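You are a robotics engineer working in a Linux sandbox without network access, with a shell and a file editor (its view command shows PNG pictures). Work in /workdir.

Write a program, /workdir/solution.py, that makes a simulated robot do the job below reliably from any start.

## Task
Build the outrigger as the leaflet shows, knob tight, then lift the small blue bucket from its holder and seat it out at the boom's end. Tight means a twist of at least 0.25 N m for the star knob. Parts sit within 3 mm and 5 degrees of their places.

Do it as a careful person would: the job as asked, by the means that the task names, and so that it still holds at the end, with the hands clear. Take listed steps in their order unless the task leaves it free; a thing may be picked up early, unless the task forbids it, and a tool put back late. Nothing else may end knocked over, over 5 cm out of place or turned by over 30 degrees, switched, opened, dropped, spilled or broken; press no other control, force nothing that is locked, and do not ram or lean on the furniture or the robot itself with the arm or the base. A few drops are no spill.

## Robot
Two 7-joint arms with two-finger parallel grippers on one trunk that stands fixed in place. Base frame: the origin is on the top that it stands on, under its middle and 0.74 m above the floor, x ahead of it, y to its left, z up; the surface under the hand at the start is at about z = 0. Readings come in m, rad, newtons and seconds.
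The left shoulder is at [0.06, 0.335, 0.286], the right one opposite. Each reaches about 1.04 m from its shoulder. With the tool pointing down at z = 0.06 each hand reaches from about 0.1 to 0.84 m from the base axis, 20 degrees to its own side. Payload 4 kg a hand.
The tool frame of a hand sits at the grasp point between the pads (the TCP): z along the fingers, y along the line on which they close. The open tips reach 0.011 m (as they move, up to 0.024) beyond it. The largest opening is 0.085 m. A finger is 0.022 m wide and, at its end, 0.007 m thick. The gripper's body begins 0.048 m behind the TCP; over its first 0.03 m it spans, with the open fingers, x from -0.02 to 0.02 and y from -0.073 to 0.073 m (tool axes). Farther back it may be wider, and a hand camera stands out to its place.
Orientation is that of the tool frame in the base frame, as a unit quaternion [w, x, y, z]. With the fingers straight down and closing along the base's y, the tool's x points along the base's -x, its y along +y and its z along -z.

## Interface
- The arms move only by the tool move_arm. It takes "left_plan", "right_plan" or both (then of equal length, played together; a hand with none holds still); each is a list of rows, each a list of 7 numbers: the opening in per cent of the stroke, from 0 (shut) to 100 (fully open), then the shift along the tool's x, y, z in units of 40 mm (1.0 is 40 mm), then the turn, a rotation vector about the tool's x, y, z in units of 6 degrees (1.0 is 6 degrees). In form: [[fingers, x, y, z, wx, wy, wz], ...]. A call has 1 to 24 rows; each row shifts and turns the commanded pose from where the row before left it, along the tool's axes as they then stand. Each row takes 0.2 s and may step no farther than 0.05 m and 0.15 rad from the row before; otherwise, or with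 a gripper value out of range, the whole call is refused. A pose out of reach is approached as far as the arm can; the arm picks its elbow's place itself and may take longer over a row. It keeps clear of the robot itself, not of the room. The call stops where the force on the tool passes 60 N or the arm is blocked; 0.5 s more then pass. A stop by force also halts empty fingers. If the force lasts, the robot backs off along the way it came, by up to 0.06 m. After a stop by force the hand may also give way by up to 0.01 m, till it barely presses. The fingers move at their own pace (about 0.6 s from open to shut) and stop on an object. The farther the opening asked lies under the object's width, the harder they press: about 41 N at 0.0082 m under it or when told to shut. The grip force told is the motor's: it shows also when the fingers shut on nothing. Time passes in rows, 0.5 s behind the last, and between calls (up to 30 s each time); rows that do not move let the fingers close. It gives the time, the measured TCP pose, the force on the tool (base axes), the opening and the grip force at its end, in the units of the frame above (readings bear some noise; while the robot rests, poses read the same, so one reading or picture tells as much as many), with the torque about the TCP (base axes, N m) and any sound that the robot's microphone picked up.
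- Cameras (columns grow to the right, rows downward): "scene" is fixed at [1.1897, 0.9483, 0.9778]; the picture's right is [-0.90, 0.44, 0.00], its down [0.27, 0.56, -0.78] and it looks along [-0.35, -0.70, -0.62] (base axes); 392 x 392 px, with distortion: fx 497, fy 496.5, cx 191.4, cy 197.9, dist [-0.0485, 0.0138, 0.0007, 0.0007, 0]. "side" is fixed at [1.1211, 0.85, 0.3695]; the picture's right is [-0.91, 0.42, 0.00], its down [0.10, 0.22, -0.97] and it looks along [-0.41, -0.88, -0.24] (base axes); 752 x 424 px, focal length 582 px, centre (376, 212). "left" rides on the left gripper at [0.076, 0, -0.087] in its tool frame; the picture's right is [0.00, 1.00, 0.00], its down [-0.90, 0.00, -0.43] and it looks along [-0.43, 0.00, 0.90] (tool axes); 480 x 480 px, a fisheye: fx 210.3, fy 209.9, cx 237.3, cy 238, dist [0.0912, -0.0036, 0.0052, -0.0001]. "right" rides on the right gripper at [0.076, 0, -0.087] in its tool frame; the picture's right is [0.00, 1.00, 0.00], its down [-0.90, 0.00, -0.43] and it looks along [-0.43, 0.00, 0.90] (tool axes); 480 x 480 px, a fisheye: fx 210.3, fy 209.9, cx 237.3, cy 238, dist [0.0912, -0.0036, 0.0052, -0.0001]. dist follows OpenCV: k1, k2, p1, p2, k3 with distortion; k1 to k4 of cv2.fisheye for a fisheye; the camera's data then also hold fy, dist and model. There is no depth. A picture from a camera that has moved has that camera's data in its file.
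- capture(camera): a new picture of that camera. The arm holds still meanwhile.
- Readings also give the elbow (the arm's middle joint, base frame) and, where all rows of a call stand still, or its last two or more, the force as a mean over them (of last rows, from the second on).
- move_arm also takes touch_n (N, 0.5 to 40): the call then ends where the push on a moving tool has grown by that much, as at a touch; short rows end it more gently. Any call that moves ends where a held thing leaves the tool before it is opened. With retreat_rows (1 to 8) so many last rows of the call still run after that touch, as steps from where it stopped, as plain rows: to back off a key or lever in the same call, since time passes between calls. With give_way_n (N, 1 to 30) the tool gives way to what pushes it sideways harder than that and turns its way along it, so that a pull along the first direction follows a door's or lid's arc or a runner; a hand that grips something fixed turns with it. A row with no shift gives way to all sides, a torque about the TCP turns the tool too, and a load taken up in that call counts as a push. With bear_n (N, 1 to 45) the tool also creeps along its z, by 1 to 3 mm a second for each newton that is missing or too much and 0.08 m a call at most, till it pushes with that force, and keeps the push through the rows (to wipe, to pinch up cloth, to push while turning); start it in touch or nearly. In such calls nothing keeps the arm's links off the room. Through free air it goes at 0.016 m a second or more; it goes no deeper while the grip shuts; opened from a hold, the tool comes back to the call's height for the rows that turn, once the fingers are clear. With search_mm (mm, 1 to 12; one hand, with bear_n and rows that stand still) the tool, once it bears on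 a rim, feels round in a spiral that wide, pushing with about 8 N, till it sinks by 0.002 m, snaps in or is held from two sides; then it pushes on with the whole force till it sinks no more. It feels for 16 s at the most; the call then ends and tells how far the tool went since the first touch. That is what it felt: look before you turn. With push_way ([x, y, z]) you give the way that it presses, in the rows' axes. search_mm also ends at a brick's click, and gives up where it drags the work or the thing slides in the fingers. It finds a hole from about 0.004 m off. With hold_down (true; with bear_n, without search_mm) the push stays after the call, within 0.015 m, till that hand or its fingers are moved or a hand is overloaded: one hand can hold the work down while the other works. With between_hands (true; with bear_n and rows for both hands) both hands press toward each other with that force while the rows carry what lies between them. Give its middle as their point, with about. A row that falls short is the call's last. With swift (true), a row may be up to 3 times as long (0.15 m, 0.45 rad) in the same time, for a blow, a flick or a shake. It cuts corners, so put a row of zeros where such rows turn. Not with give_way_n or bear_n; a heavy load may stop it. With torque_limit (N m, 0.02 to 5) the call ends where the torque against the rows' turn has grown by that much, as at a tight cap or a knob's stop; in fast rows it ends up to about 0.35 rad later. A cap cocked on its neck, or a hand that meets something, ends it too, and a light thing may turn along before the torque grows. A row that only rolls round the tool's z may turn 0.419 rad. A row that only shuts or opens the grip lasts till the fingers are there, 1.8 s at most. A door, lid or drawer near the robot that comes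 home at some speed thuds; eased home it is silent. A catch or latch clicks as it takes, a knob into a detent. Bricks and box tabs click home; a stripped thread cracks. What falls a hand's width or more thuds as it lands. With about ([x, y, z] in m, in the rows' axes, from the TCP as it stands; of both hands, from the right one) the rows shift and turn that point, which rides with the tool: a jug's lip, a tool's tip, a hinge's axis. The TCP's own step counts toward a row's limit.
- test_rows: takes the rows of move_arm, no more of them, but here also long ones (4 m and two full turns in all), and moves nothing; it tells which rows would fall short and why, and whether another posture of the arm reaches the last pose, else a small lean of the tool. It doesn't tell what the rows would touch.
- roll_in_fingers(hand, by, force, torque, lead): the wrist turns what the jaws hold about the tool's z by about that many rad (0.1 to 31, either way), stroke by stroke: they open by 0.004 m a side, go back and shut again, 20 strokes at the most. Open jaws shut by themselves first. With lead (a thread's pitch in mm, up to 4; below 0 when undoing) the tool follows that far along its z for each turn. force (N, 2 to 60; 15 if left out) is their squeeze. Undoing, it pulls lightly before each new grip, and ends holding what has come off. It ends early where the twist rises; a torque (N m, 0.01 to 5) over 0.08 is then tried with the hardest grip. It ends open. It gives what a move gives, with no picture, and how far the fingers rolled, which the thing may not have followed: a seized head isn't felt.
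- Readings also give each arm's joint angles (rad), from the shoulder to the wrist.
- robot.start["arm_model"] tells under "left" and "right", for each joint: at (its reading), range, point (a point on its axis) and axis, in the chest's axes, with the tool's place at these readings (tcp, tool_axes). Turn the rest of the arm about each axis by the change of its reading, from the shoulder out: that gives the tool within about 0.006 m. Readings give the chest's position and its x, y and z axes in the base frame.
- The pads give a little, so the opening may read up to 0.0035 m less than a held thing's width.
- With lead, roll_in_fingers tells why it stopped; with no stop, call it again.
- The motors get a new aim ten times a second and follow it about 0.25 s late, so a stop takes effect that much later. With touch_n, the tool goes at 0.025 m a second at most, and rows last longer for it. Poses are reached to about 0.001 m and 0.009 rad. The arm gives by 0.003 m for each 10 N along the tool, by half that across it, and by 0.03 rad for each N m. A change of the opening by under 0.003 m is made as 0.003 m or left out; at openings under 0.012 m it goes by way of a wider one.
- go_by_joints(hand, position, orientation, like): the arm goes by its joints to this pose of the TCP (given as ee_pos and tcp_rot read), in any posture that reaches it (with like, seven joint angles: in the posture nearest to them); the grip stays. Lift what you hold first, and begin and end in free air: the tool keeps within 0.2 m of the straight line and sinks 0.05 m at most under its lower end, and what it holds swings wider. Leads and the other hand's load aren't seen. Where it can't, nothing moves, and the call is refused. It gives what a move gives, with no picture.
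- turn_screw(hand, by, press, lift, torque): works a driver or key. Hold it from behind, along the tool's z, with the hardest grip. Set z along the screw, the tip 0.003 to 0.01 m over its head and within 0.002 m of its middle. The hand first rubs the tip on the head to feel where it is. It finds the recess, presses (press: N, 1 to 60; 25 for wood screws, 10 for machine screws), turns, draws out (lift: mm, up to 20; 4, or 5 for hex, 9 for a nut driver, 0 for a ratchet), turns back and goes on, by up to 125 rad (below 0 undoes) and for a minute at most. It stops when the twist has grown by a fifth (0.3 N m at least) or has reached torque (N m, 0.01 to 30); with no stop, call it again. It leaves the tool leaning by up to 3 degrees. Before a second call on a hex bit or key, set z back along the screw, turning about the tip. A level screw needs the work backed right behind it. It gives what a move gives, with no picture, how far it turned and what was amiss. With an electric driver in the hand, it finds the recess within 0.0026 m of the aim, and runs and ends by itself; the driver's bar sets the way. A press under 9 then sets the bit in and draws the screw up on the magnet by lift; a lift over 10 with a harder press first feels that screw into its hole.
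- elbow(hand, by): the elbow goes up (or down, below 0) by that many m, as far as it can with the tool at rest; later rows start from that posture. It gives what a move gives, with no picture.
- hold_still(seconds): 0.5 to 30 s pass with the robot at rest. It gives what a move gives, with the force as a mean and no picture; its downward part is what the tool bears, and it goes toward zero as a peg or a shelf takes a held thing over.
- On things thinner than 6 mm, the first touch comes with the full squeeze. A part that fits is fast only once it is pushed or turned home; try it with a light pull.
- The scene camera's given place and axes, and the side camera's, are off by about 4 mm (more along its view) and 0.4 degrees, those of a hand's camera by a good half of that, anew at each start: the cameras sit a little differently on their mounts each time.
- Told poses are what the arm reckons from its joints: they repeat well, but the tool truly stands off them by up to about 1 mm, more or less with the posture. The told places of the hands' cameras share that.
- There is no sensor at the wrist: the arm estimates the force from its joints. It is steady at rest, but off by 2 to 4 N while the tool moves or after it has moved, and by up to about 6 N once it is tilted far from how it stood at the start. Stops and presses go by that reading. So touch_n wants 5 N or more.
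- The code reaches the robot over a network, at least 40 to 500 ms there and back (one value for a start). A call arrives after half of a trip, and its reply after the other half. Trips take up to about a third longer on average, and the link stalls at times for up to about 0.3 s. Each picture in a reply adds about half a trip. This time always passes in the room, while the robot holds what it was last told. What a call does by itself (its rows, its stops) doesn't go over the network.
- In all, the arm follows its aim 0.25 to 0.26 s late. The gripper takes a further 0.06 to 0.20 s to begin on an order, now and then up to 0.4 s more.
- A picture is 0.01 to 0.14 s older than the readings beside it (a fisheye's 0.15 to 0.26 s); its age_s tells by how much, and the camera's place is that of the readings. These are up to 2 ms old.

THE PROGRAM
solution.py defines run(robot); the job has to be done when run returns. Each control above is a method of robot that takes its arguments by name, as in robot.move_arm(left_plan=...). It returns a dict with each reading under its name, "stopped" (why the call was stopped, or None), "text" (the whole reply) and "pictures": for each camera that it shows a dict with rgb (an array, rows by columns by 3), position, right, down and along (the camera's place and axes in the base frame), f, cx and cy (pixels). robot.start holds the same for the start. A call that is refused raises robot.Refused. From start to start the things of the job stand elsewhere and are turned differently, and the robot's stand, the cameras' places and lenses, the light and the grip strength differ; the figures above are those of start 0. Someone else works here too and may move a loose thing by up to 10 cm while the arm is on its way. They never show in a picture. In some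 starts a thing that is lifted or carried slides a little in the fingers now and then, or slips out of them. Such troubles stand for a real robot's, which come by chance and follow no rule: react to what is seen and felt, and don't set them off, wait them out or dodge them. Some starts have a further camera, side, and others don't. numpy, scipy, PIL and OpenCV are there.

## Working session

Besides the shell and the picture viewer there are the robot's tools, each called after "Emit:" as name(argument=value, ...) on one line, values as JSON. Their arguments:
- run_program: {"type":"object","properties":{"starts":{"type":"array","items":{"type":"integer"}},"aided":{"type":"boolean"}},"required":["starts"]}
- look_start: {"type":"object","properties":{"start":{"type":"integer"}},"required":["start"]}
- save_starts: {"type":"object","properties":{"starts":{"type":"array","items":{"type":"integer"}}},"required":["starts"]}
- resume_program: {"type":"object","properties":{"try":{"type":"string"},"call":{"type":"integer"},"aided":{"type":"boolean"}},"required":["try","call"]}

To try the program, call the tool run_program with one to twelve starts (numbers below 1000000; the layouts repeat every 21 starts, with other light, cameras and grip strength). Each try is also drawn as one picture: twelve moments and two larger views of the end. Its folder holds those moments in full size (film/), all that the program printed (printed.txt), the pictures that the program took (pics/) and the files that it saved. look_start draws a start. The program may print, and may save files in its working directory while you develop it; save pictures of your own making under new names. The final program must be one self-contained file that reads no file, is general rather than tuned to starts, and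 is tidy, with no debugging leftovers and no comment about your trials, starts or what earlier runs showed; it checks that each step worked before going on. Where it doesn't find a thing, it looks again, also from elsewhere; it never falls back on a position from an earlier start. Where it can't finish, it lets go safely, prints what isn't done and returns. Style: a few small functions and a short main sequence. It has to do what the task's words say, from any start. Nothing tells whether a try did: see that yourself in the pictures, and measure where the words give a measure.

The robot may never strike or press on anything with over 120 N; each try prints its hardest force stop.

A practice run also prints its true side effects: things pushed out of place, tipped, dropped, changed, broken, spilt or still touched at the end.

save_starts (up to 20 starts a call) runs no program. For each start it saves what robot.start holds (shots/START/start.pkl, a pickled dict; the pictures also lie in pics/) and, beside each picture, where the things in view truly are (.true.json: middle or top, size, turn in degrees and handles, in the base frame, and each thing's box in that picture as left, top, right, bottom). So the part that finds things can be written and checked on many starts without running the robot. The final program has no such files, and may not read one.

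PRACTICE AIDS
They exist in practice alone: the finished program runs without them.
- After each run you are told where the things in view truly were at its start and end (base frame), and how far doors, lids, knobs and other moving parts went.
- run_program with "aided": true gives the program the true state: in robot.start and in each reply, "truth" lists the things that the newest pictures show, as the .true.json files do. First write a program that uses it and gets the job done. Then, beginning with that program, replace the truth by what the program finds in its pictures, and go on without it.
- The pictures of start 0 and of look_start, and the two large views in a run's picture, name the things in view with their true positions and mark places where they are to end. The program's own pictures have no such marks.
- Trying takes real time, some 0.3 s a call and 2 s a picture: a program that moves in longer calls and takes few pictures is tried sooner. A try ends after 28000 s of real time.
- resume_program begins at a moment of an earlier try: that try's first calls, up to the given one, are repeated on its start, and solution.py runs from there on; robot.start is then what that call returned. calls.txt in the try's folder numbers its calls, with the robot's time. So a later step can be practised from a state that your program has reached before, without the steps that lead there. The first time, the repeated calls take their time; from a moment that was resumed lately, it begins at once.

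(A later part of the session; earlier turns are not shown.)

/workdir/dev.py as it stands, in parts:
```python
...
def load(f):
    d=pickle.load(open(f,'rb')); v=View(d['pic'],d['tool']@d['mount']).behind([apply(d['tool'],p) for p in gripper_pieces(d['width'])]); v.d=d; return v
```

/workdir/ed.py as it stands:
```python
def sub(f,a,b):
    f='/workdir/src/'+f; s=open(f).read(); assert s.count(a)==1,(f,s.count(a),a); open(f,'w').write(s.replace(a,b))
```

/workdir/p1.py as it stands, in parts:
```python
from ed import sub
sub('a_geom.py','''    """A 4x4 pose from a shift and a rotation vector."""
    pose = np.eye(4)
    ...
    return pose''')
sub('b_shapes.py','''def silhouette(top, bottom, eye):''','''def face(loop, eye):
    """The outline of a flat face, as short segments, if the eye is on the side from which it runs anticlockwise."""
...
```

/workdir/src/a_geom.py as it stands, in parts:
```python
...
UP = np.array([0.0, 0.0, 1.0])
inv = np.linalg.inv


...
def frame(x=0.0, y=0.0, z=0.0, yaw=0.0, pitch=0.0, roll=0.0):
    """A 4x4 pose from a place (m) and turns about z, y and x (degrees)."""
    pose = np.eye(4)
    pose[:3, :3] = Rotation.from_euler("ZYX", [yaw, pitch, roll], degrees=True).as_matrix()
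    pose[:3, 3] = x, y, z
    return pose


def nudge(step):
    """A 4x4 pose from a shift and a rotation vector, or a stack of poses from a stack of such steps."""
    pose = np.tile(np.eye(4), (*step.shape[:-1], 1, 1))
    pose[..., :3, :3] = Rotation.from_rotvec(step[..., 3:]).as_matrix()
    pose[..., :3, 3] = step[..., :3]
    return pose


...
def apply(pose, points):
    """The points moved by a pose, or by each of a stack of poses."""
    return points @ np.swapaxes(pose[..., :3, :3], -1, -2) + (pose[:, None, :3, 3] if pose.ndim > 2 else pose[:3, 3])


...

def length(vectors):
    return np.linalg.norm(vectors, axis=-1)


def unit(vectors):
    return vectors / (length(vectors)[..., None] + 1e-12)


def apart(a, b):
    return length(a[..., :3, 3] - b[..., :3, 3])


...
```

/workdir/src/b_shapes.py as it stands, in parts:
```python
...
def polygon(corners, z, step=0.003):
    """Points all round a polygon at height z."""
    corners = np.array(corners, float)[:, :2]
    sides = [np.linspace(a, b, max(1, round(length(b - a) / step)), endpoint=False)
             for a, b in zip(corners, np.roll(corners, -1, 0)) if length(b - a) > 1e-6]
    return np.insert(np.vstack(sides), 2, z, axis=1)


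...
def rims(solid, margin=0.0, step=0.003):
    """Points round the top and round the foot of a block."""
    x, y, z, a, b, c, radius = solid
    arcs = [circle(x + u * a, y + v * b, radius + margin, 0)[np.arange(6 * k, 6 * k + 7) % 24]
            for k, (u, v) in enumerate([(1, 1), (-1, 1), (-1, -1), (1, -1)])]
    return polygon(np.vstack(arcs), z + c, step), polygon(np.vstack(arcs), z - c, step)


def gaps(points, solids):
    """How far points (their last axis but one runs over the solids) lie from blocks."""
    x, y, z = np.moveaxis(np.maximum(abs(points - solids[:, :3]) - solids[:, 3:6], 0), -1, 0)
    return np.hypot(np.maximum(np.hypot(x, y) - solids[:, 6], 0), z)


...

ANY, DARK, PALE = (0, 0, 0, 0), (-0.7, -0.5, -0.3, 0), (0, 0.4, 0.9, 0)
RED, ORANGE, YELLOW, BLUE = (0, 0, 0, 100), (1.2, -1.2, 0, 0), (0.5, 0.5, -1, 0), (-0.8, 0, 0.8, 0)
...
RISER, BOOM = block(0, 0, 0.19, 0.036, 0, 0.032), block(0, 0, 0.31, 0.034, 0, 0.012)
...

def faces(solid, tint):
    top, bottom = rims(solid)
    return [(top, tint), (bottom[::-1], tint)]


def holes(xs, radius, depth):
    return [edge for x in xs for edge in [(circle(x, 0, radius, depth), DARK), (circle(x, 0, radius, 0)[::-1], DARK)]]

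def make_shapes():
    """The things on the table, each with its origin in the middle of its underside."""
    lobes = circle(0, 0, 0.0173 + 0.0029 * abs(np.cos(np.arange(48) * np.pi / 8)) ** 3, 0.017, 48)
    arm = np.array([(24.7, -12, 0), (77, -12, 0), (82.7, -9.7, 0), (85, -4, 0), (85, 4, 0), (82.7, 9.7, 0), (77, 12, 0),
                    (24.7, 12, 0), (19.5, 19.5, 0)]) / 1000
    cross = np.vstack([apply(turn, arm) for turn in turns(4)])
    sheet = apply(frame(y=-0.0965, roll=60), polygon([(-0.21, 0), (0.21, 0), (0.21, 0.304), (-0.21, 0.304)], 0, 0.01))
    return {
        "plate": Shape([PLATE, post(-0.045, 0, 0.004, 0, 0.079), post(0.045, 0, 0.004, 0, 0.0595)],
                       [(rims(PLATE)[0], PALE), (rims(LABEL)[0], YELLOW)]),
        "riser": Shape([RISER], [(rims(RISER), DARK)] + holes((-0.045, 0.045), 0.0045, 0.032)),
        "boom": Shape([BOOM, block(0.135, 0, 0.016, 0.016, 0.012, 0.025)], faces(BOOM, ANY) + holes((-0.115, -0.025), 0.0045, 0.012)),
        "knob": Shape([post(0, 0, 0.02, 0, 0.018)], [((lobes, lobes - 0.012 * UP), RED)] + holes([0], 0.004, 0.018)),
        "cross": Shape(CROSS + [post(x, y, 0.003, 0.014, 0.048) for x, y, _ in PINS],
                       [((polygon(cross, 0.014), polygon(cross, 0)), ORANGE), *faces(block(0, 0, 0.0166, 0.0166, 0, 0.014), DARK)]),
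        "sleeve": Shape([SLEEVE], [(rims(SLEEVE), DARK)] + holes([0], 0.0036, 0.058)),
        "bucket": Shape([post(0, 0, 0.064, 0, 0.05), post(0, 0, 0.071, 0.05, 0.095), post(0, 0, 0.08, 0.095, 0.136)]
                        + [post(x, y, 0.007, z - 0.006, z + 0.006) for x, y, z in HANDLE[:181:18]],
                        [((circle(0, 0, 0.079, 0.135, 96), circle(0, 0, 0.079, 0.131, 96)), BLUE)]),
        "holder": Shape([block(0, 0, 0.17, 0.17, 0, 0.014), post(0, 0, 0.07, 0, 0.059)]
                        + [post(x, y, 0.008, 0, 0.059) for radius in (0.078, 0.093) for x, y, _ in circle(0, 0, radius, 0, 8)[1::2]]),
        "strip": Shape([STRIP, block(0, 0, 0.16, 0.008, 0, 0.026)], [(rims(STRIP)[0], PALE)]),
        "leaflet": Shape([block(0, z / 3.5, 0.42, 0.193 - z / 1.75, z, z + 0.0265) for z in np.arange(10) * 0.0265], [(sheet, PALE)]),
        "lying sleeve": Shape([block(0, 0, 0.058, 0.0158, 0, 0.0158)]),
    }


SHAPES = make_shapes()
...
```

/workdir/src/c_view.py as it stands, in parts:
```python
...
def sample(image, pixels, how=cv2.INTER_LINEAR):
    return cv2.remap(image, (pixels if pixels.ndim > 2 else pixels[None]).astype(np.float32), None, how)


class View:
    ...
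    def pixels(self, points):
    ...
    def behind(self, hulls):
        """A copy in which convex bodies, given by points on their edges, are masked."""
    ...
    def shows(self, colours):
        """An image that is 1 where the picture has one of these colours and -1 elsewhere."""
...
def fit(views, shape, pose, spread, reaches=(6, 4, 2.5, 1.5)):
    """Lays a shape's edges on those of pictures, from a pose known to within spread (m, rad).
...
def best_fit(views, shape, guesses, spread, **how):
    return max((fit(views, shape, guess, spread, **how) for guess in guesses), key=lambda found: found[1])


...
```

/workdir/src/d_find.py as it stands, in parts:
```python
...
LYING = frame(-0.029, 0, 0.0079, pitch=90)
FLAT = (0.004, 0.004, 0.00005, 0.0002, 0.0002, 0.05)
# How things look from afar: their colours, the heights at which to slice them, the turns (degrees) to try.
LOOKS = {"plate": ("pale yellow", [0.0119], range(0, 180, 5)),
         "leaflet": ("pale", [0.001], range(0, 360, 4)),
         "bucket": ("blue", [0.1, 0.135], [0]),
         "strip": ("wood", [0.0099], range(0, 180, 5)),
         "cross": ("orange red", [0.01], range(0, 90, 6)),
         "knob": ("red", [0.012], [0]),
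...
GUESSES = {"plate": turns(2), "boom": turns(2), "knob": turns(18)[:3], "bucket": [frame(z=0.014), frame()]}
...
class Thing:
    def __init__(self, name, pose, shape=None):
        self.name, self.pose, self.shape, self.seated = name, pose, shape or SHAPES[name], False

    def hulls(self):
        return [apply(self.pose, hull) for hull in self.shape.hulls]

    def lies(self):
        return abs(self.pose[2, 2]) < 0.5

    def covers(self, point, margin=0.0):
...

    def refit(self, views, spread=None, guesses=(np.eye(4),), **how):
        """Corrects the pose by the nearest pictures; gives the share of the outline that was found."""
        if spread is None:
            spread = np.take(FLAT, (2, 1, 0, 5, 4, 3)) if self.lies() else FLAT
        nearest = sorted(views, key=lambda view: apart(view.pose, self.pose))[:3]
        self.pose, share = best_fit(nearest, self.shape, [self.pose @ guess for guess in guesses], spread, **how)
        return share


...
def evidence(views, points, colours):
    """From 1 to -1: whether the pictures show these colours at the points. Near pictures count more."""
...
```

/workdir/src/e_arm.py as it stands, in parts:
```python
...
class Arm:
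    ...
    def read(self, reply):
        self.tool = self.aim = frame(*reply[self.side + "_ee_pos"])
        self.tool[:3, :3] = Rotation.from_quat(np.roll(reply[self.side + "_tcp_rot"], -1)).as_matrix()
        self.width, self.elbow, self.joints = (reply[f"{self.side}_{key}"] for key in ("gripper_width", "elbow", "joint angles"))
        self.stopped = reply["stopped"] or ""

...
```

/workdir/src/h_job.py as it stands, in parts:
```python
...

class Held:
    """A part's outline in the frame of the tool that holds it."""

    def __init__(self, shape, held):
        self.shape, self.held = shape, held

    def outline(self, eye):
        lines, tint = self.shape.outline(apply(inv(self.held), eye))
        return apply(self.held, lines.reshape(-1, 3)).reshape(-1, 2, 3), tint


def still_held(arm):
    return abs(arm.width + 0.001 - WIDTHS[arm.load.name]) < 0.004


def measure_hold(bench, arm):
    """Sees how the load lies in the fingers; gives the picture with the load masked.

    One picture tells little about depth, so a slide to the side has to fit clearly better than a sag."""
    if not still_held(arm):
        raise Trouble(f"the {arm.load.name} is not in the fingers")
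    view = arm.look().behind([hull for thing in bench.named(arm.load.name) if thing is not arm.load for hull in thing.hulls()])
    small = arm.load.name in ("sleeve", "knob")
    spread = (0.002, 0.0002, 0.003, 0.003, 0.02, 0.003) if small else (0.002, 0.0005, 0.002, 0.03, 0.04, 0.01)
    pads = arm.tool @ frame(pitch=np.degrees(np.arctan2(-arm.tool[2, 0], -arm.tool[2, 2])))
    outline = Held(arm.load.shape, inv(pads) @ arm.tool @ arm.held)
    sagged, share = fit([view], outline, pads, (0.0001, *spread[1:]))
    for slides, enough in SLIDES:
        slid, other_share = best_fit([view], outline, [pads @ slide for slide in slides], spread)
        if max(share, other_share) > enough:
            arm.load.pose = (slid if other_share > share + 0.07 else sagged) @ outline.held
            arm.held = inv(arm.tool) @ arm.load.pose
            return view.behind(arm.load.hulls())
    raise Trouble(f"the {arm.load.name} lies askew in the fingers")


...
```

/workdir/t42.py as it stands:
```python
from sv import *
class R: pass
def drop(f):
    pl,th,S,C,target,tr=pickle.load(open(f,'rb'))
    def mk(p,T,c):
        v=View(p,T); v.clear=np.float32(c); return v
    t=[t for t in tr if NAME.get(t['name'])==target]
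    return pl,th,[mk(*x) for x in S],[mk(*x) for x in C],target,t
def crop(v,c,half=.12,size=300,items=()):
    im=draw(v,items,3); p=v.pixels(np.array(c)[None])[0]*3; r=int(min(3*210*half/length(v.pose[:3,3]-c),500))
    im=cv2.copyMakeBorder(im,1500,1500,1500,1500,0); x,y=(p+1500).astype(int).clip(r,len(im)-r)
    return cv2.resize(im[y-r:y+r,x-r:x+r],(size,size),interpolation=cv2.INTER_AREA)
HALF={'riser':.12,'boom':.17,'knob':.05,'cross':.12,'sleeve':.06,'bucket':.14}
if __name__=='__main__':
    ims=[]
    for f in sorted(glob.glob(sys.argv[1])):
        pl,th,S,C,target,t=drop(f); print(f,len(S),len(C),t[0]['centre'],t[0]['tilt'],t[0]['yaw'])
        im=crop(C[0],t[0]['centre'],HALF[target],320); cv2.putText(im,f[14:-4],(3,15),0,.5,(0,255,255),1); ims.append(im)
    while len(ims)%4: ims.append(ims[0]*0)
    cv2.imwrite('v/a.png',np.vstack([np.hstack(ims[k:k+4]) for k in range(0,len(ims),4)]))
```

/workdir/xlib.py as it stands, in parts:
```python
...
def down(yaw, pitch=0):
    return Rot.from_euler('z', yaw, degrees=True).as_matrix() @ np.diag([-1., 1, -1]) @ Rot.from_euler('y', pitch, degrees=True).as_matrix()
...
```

```bash
cd /workdir && cat > p2.py <<'E'
from ed import sub
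# ---- shapes
sub('b_shapes.py','''def faces(solid, tint):
    top, bottom = rims(solid)
    return [(top, tint), (bottom[::-1], tint)]
''','''def faces(solid, tint):
    """The edges of a box's faces, its top and its underside first."""
    x, y, z, a, b, c, _ = solid
    sides = [(frame(roll=roll), (a, b, c)) for roll in (0, 180)] + [(frame(roll=roll), (a, c, b)) for roll in (90, -90)]
    sides += [(frame(pitch=pitch), (c, b, a)) for pitch in (90, -90)]
    return [(apply(frame(x, y, z) @ turn, polygon([(u, v), (-u, v), (-u, -v), (u, -v)], w)), tint) for turn, (u, v, w) in sides]
''')
sub('b_shapes.py','''[(rims(RISER), DARK)] + holes''','''faces(RISER, ANY) + holes''')
sub('b_shapes.py','''faces(BOOM, ANY) + holes''','''faces(BOOM, ANY)[:2] + holes''')
sub('b_shapes.py','''0, 0.014), DARK)]),''','''0, 0.014), DARK)[:2]]),''')
sub('b_shapes.py','''ANY, DARK, PALE = ''','''class Moved:
    """A shape's outline as it lies in another frame, such as that of the tool that holds it."""

    def __init__(self, shape, pose):
        self.shape, self.pose = shape, pose

    def outline(self, eye):
        lines, tint = self.shape.outline(apply(inv(self.pose), eye))
        return apply(self.pose, lines.reshape(-1, 3)).reshape(-1, 2, 3), tint


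ANY, DARK, PALE = ''')
sub('a_geom.py','''inv = np.linalg.inv
''','''RANDOM = np.random.default_rng(0)
inv = np.linalg.inv
''')
sub('a_geom.py','''def length(vectors):''','''def backed(pose, distance):
    """A pose of the tool drawn back upward, along its pads if these slope much."""
    across = pose[:3, 1]
    return frame(*distance * unit(UP - across * across[2] * (abs(across[2]) > 0.25))) @ pose


def length(vectors):''')
# ---- finding
sub('d_find.py','''        self.name, self.pose, self.shape, self.seated = name, pose, shape or SHAPES[name], False
''','''        self.name, self.pose, self.shape = name, pose, shape or SHAPES[name]
        self.seated = self.tumbled = False
''')
sub('d_find.py','''        return abs(self.pose[2, 2]) < 0.5
''','''        return abs(self.pose[2, 2]) < 0.5 and not self.tumbled

    def attitude(self):
        """The pose, over the origin, in which the thing would rest on the side that is now most nearly down."""
        axis = abs(self.pose[2, :3]).argmax()
        turn = Rotation.align_vectors([UP], [self.pose[:3, axis] * np.sign(self.pose[2, axis])])[0]
        pose = nudge(np.r_[0, 0, 0, (turn * Rotation.from_matrix(self.pose[:3, :3])).as_rotvec()])
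        middle = apply(pose, self.shape.solids[0, :3])
        return frame(-middle[0], -middle[1], -apply(pose, self.shape.skin)[:, 2].min()) @ pose

    def middle(self):
        return apply(self.pose, self.shape.solids[0, :3])
''')
sub('d_find.py','''    def refit(self, views, spread=None, guesses=(np.eye(4),), **how):
        """Corrects the pose by the nearest pictures; gives the share of the outline that was found."""
        if spread is None:
            spread = np.take(FLAT, (2, 1, 0, 5, 4, 3)) if self.lies() else FLAT
        nearest = sorted(views, key=lambda view: apart(view.pose, self.pose))[:3]
        self.pose, share = best_fit(nearest, self.shape, [self.pose @ guess for guess in guesses], spread, **how)
        return share
''','''    def refit(self, views, spread=FLAT, guesses=(np.eye(4),), **how):
        """Corrects the place and the heading by the nearest pictures; gives the share of the outline that was found."""
        nearest, level = sorted(views, key=lambda view: apart(view.pose, self.pose))[:3], frame(*self.pose[:3, 3])
        outline = Moved(self.shape, inv(level) @ self.pose)
        level, share = best_fit(nearest, outline, [level @ guess for guess in guesses], spread, **how)
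        self.pose = level @ outline.pose
        return share
''')
open('/workdir/src/d_find.py','a').write('''

# ---------------------------------------------------------------- finding a part that has fallen

@functools.cache
def surface(shape):
    """Points spread over a shape's surface, and the normals there."""
    def gap(points):
        return gaps(points[:, None], shape.solids).min(1)

    cloud = RANDOM.uniform(shape.skin.min(0) - 0.001, shape.skin.max(0) + 0.001, (40000, 3))
    points = cloud[abs(gap(cloud) - 0.0004) < 0.0004][:300]
    return points, unit(np.transpose([gap(points + 1e-4 * axis) - gap(points) for axis in np.eye(3)]))


def rough_poses(views, name, centre):
    """Poses of any attitude near a centre in which a part covers most of its colours: the ends of random uphill walks."""
    colours, (points, normals) = LOOKS[name][0], surface(SHAPES[name])
    images, levers = [view.shows(colours) * view.clear for view in views], np.sqrt(points.var(0).sum() - points.var(0))

    def cover(poses):
        total, placed = 0, apply(poses, points)
        for view, image in zip(views, images):
            rays = apply(inv(poses), view.pose[None, :3, 3]) - points
            total += (sample(image, view.pixels(placed)) * (rays * normals).sum(2).clip(0) / length(rays) ** 3).mean(1)
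        lowest = placed[..., 2].min(1)
        return total * (lowest < 0.1) / (1 - 50 * lowest.clip(max=0))

    places = RANDOM.uniform((-0.2, -0.2, 0.005), (0.2, 0.2, 0.11), (30000, 3)) + centre * (1, 1, 0)
    places = places[np.argsort(-evidence(views, places, colours)[0])[:600]]
    poses = nudge(np.c_[places, Rotation.random(len(places), random_state=RANDOM).as_rotvec()])
    scores = cover(poses)
    for stride in np.geomspace(0.02, 0.001, 200):
        steps = RANDOM.normal(0, stride, (len(poses), 6)) * RANDOM.integers(0, 2, (len(poses), 6))
        tried = poses @ nudge(steps / np.r_[1, 1, 1, levers])
        gains = cover(tried) - scores
        poses[gains > 0], scores = tried[gains > 0], scores + gains.clip(0)
        best = np.argsort(-scores)[:max(int(0.97 * len(poses)), 16)]
        poses, scores = poses[best], scores[best]
    return poses


def likelihood(thing):
    """What speaks for a pose besides the pictures: resting on the table, not sunk into it, the right way up."""
    skin = apply(thing.pose, thing.shape.skin)
    foot = np.float32(skin[skin[:, 2] < 0.004, :2])
    rests = len(foot) and cv2.pointPolygonTest(cv2.convexHull(foot), tuple(thing.middle()[:2]), True) > -0.003
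    return 0.05 * rests - 0.2 * (skin[:, 2].min() < -0.006) + 0.01 * thing.pose[2, 2]


def fallen(views, name, centre, known):
    """(Share of the outline found, part) for the part that best fits pictures of a place, in whatever attitude."""
    shape, colours = SHAPES[name], set(LOOKS[name][0].split())
    alike = [hull for thing in known if thing.name in LOOKS and colours & set(LOOKS[thing.name][0].split()) for hull in thing.hulls()]
    rough, middle = rough_poses([view.behind(alike) for view in views], name, centre), frame(*shape.solids[0, :3])
    pose, _ = best_fit(views, shape, rough, FREE, reaches=(10, 6, 4, 2.5, 1.5))
    found = []
    for roll, guess in itertools.product(range(0, 360, 30), GUESSES["knob" if name == "knob" else "boom"]):
        free = Thing(name, pose @ middle @ frame(roll=roll) @ guess @ inv(middle))
        free.pose, share = fit(views, shape, free.pose, FREE, reaches=(10, 6, 4, 2.5, 1.5))
        level = Thing(name, frame(*free.middle()[:2]) @ free.attitude())
        free.tumbled, level.tumbled = True, level.pose[2, 2] < 0.5
        found += [(share, free), (level.refit(views) + 0.05, level)]
    return max(found, key=lambda pair: pair[0] + likelihood(pair[1]))
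''')
sub('d_find.py','''FLAT = (0.004, 0.004, 0.00005, 0.0002, 0.0002, 0.05)
''','''FLAT, FREE = (0.004, 0.004, 0.00005, 0.0002, 0.0002, 0.05), (0.01, 0.01, 0.01, 0.3, 0.3, 0.3)
''')
s=open('/workdir/src/h_job.py').read()
a=s.index('class Held:'); b=s.index('def still_held')
s=s[:a]+s[b:]
s=s.replace('Held(arm.load.shape','Moved(arm.load.shape').replace('outline.held','outline.pose')
open('/workdir/src/h_job.py','w').write(s)
E
python3 p2.py; cat > t48.py <<'E'
from t42 import *
HC={'riser':.016,'boom':.0125,'cross':.024,'bucket':.068,'sleeve':.029,'knob':.009}
def desc(t): T=t.pose; return f"c{(apply(T,np.array([0,0,HC[t.name]]))*1000).round()} tilt {np.degrees(np.arccos(T[2,2].clip(-1,1))):.0f} slopes {np.degrees(np.arcsin(T[2,:2].clip(-1,1))).round()} {'T' if t.tumbled else 'up'}"
if __name__=='__main__':
  for f in sorted(glob.glob(sys.argv[1])):
    pl,th,S,C,target,t=drop(f); t0=time.time()
    K=[Thing(n,p) for n,p,s in th if n!=target]
    C=C if sys.argv[2]=='C' else sorted(S,key=lambda v:length(v.pose[:3,3]-t[0]['centre']))[:3]
    s,x=fallen(C,target,np.array(t[0]['centre'])+(.06,-.08,0),K)
    print(f[9:],'true',np.array(t[0]['centre'])*1000,t[0]['tilt'],f'{time.time()-t0:.1f}s {s:.2f}',desc(x))
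E
python3 t48.py 'runs/030*/drop*.pkl' C > v/o1.txt & python3 t48.py 'runs/030*/drop*.pkl' S > v/o2.txt; wait; cat v/o1.txt v/o2.txt
```

```text
start126/drop2.pkl true [ 711. -213.   16.] 180 6.0s 0.81 c[ 710. -213.   16.] tilt 0 slopes [-0. -0.] up
start130/drop2.pkl true [467.   5.  28.] 180 5.9s 0.80 c[466.   5.  28.] tilt 0 slopes [0. 0.] T
start130/drop4.pkl true [529.  75.  18.] 90 6.3s 0.68 c[529.  75.  18.] tilt 90 slopes [ 0. 90.] T
start131/drop2.pkl true [ 391. -263.   26.] 172 6.5s 0.87 c[ 391. -263.   25.] tilt 8 slopes [5. 6.] T
start137/drop1.pkl true [512. -81.  73.] 5 6.3s 0.84 c[513. -80.  73.] tilt 5 slopes [ 5. -2.] T
start145/drop1.pkl true [504. -43.  18.] 90 5.9s 0.82 c[504. -43.  18.] tilt 90 slopes [ -0. -90.] T
start147/drop1.pkl true [ 689. -106.    7.] 177 5.7s 0.99 c[ 688. -106.    7.] tilt 178 slopes [ 2. -0.] T
start147/drop2.pkl true [ 552. -146.   54.] 16 5.7s 0.98 c[ 552. -146.   53.] tilt 16 slopes [-16.   0.] T
start151/drop1.pkl true [436. -50.  58.] 21 5.8s 0.96 c[435. -50.  58.] tilt 21 slopes [-15.  14.] T
start152/drop1.pkl true [ 475. -278.    7.] 177 5.3s 0.93 c[ 475. -278.    4.] tilt 178 slopes [2. 0.] T
start166/drop1.pkl true [445.  52.   7.] 177 5.7s 0.98 c[445.  52.   6.] tilt 177 slopes [ 3. -0.] T
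start166/drop2.pkl true [428.  25.   7.] 177 5.4s 0.99 c[428.  25.   6.] tilt 177 slopes [3. 0.] T
start172/drop2.pkl true [ 352. -172.   21.] 124 3.5s 0.84 c[ 352. -172.   20.] tilt 129 slopes [-48. -12.] T
start126/drop2.pkl true [ 711. -213.   16.] 180 6.1s 0.90 c[ 710. -213.   16.] tilt 0 slopes [-0. -0.] up
start130/drop2.pkl true [467.   5.  28.] 180 6.3s 0.88 c[466.   5.  29.] tilt 1 slopes [0. 1.] T
start130/drop4.pkl true [529.  75.  18.] 90 6.6s 0.77 c[529.  75.  18.] tilt 90 slopes [-0. 90.] T
start131/drop2.pkl true [ 391. -263.   26.] 172 5.5s 0.96 c[ 391. -263.   28.] tilt 8 slopes [5. 6.] T
start137/drop1.pkl true [512. -81.  73.] 5 5.6s 0.87 c[512. -81.  72.] tilt 5 slopes [-5.  1.] T
start145/drop1.pkl true [504. -43.  18.] 90 5.9s 0.85 c[504. -42.  18.] tilt 90 slopes [ 0. 90.] T
start147/drop1.pkl true [ 689. -106.    7.] 177 5.4s 0.98 c[ 688. -106.    6.] tilt 177 slopes [3. 1.] T
start147/drop2.pkl true [ 552. -146.   54.] 16 5.1s 0.83 c[ 574. -189.   67.] tilt 16 slopes [16. -0.] T
start151/drop1.pkl true [436. -50.  58.] 21 5.7s 0.97 c[435. -50.  57.] tilt 22 slopes [-15.  16.] T
start152/drop1.pkl true [ 475. -278.    7.] 177 5.2s 0.99 c[ 475. -278.    5.] tilt 177 slopes [3. 2.] T
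start166/drop1.pkl true [445.  52.   7.] 177 5.6s 1.00 c[445.  52.   8.] tilt 177 slopes [3. 1.] T
start166/drop2.pkl true [428.  25.   7.] 177 5.8s 0.96 c[427.  26.   9.] tilt 177 slopes [3. 1.] T
start172/drop2.pkl true [ 352. -172.   21.] 124 4.1s 0.83 c[ 352. -171.   23.] tilt 128 slopes [-34.  34.] T
```

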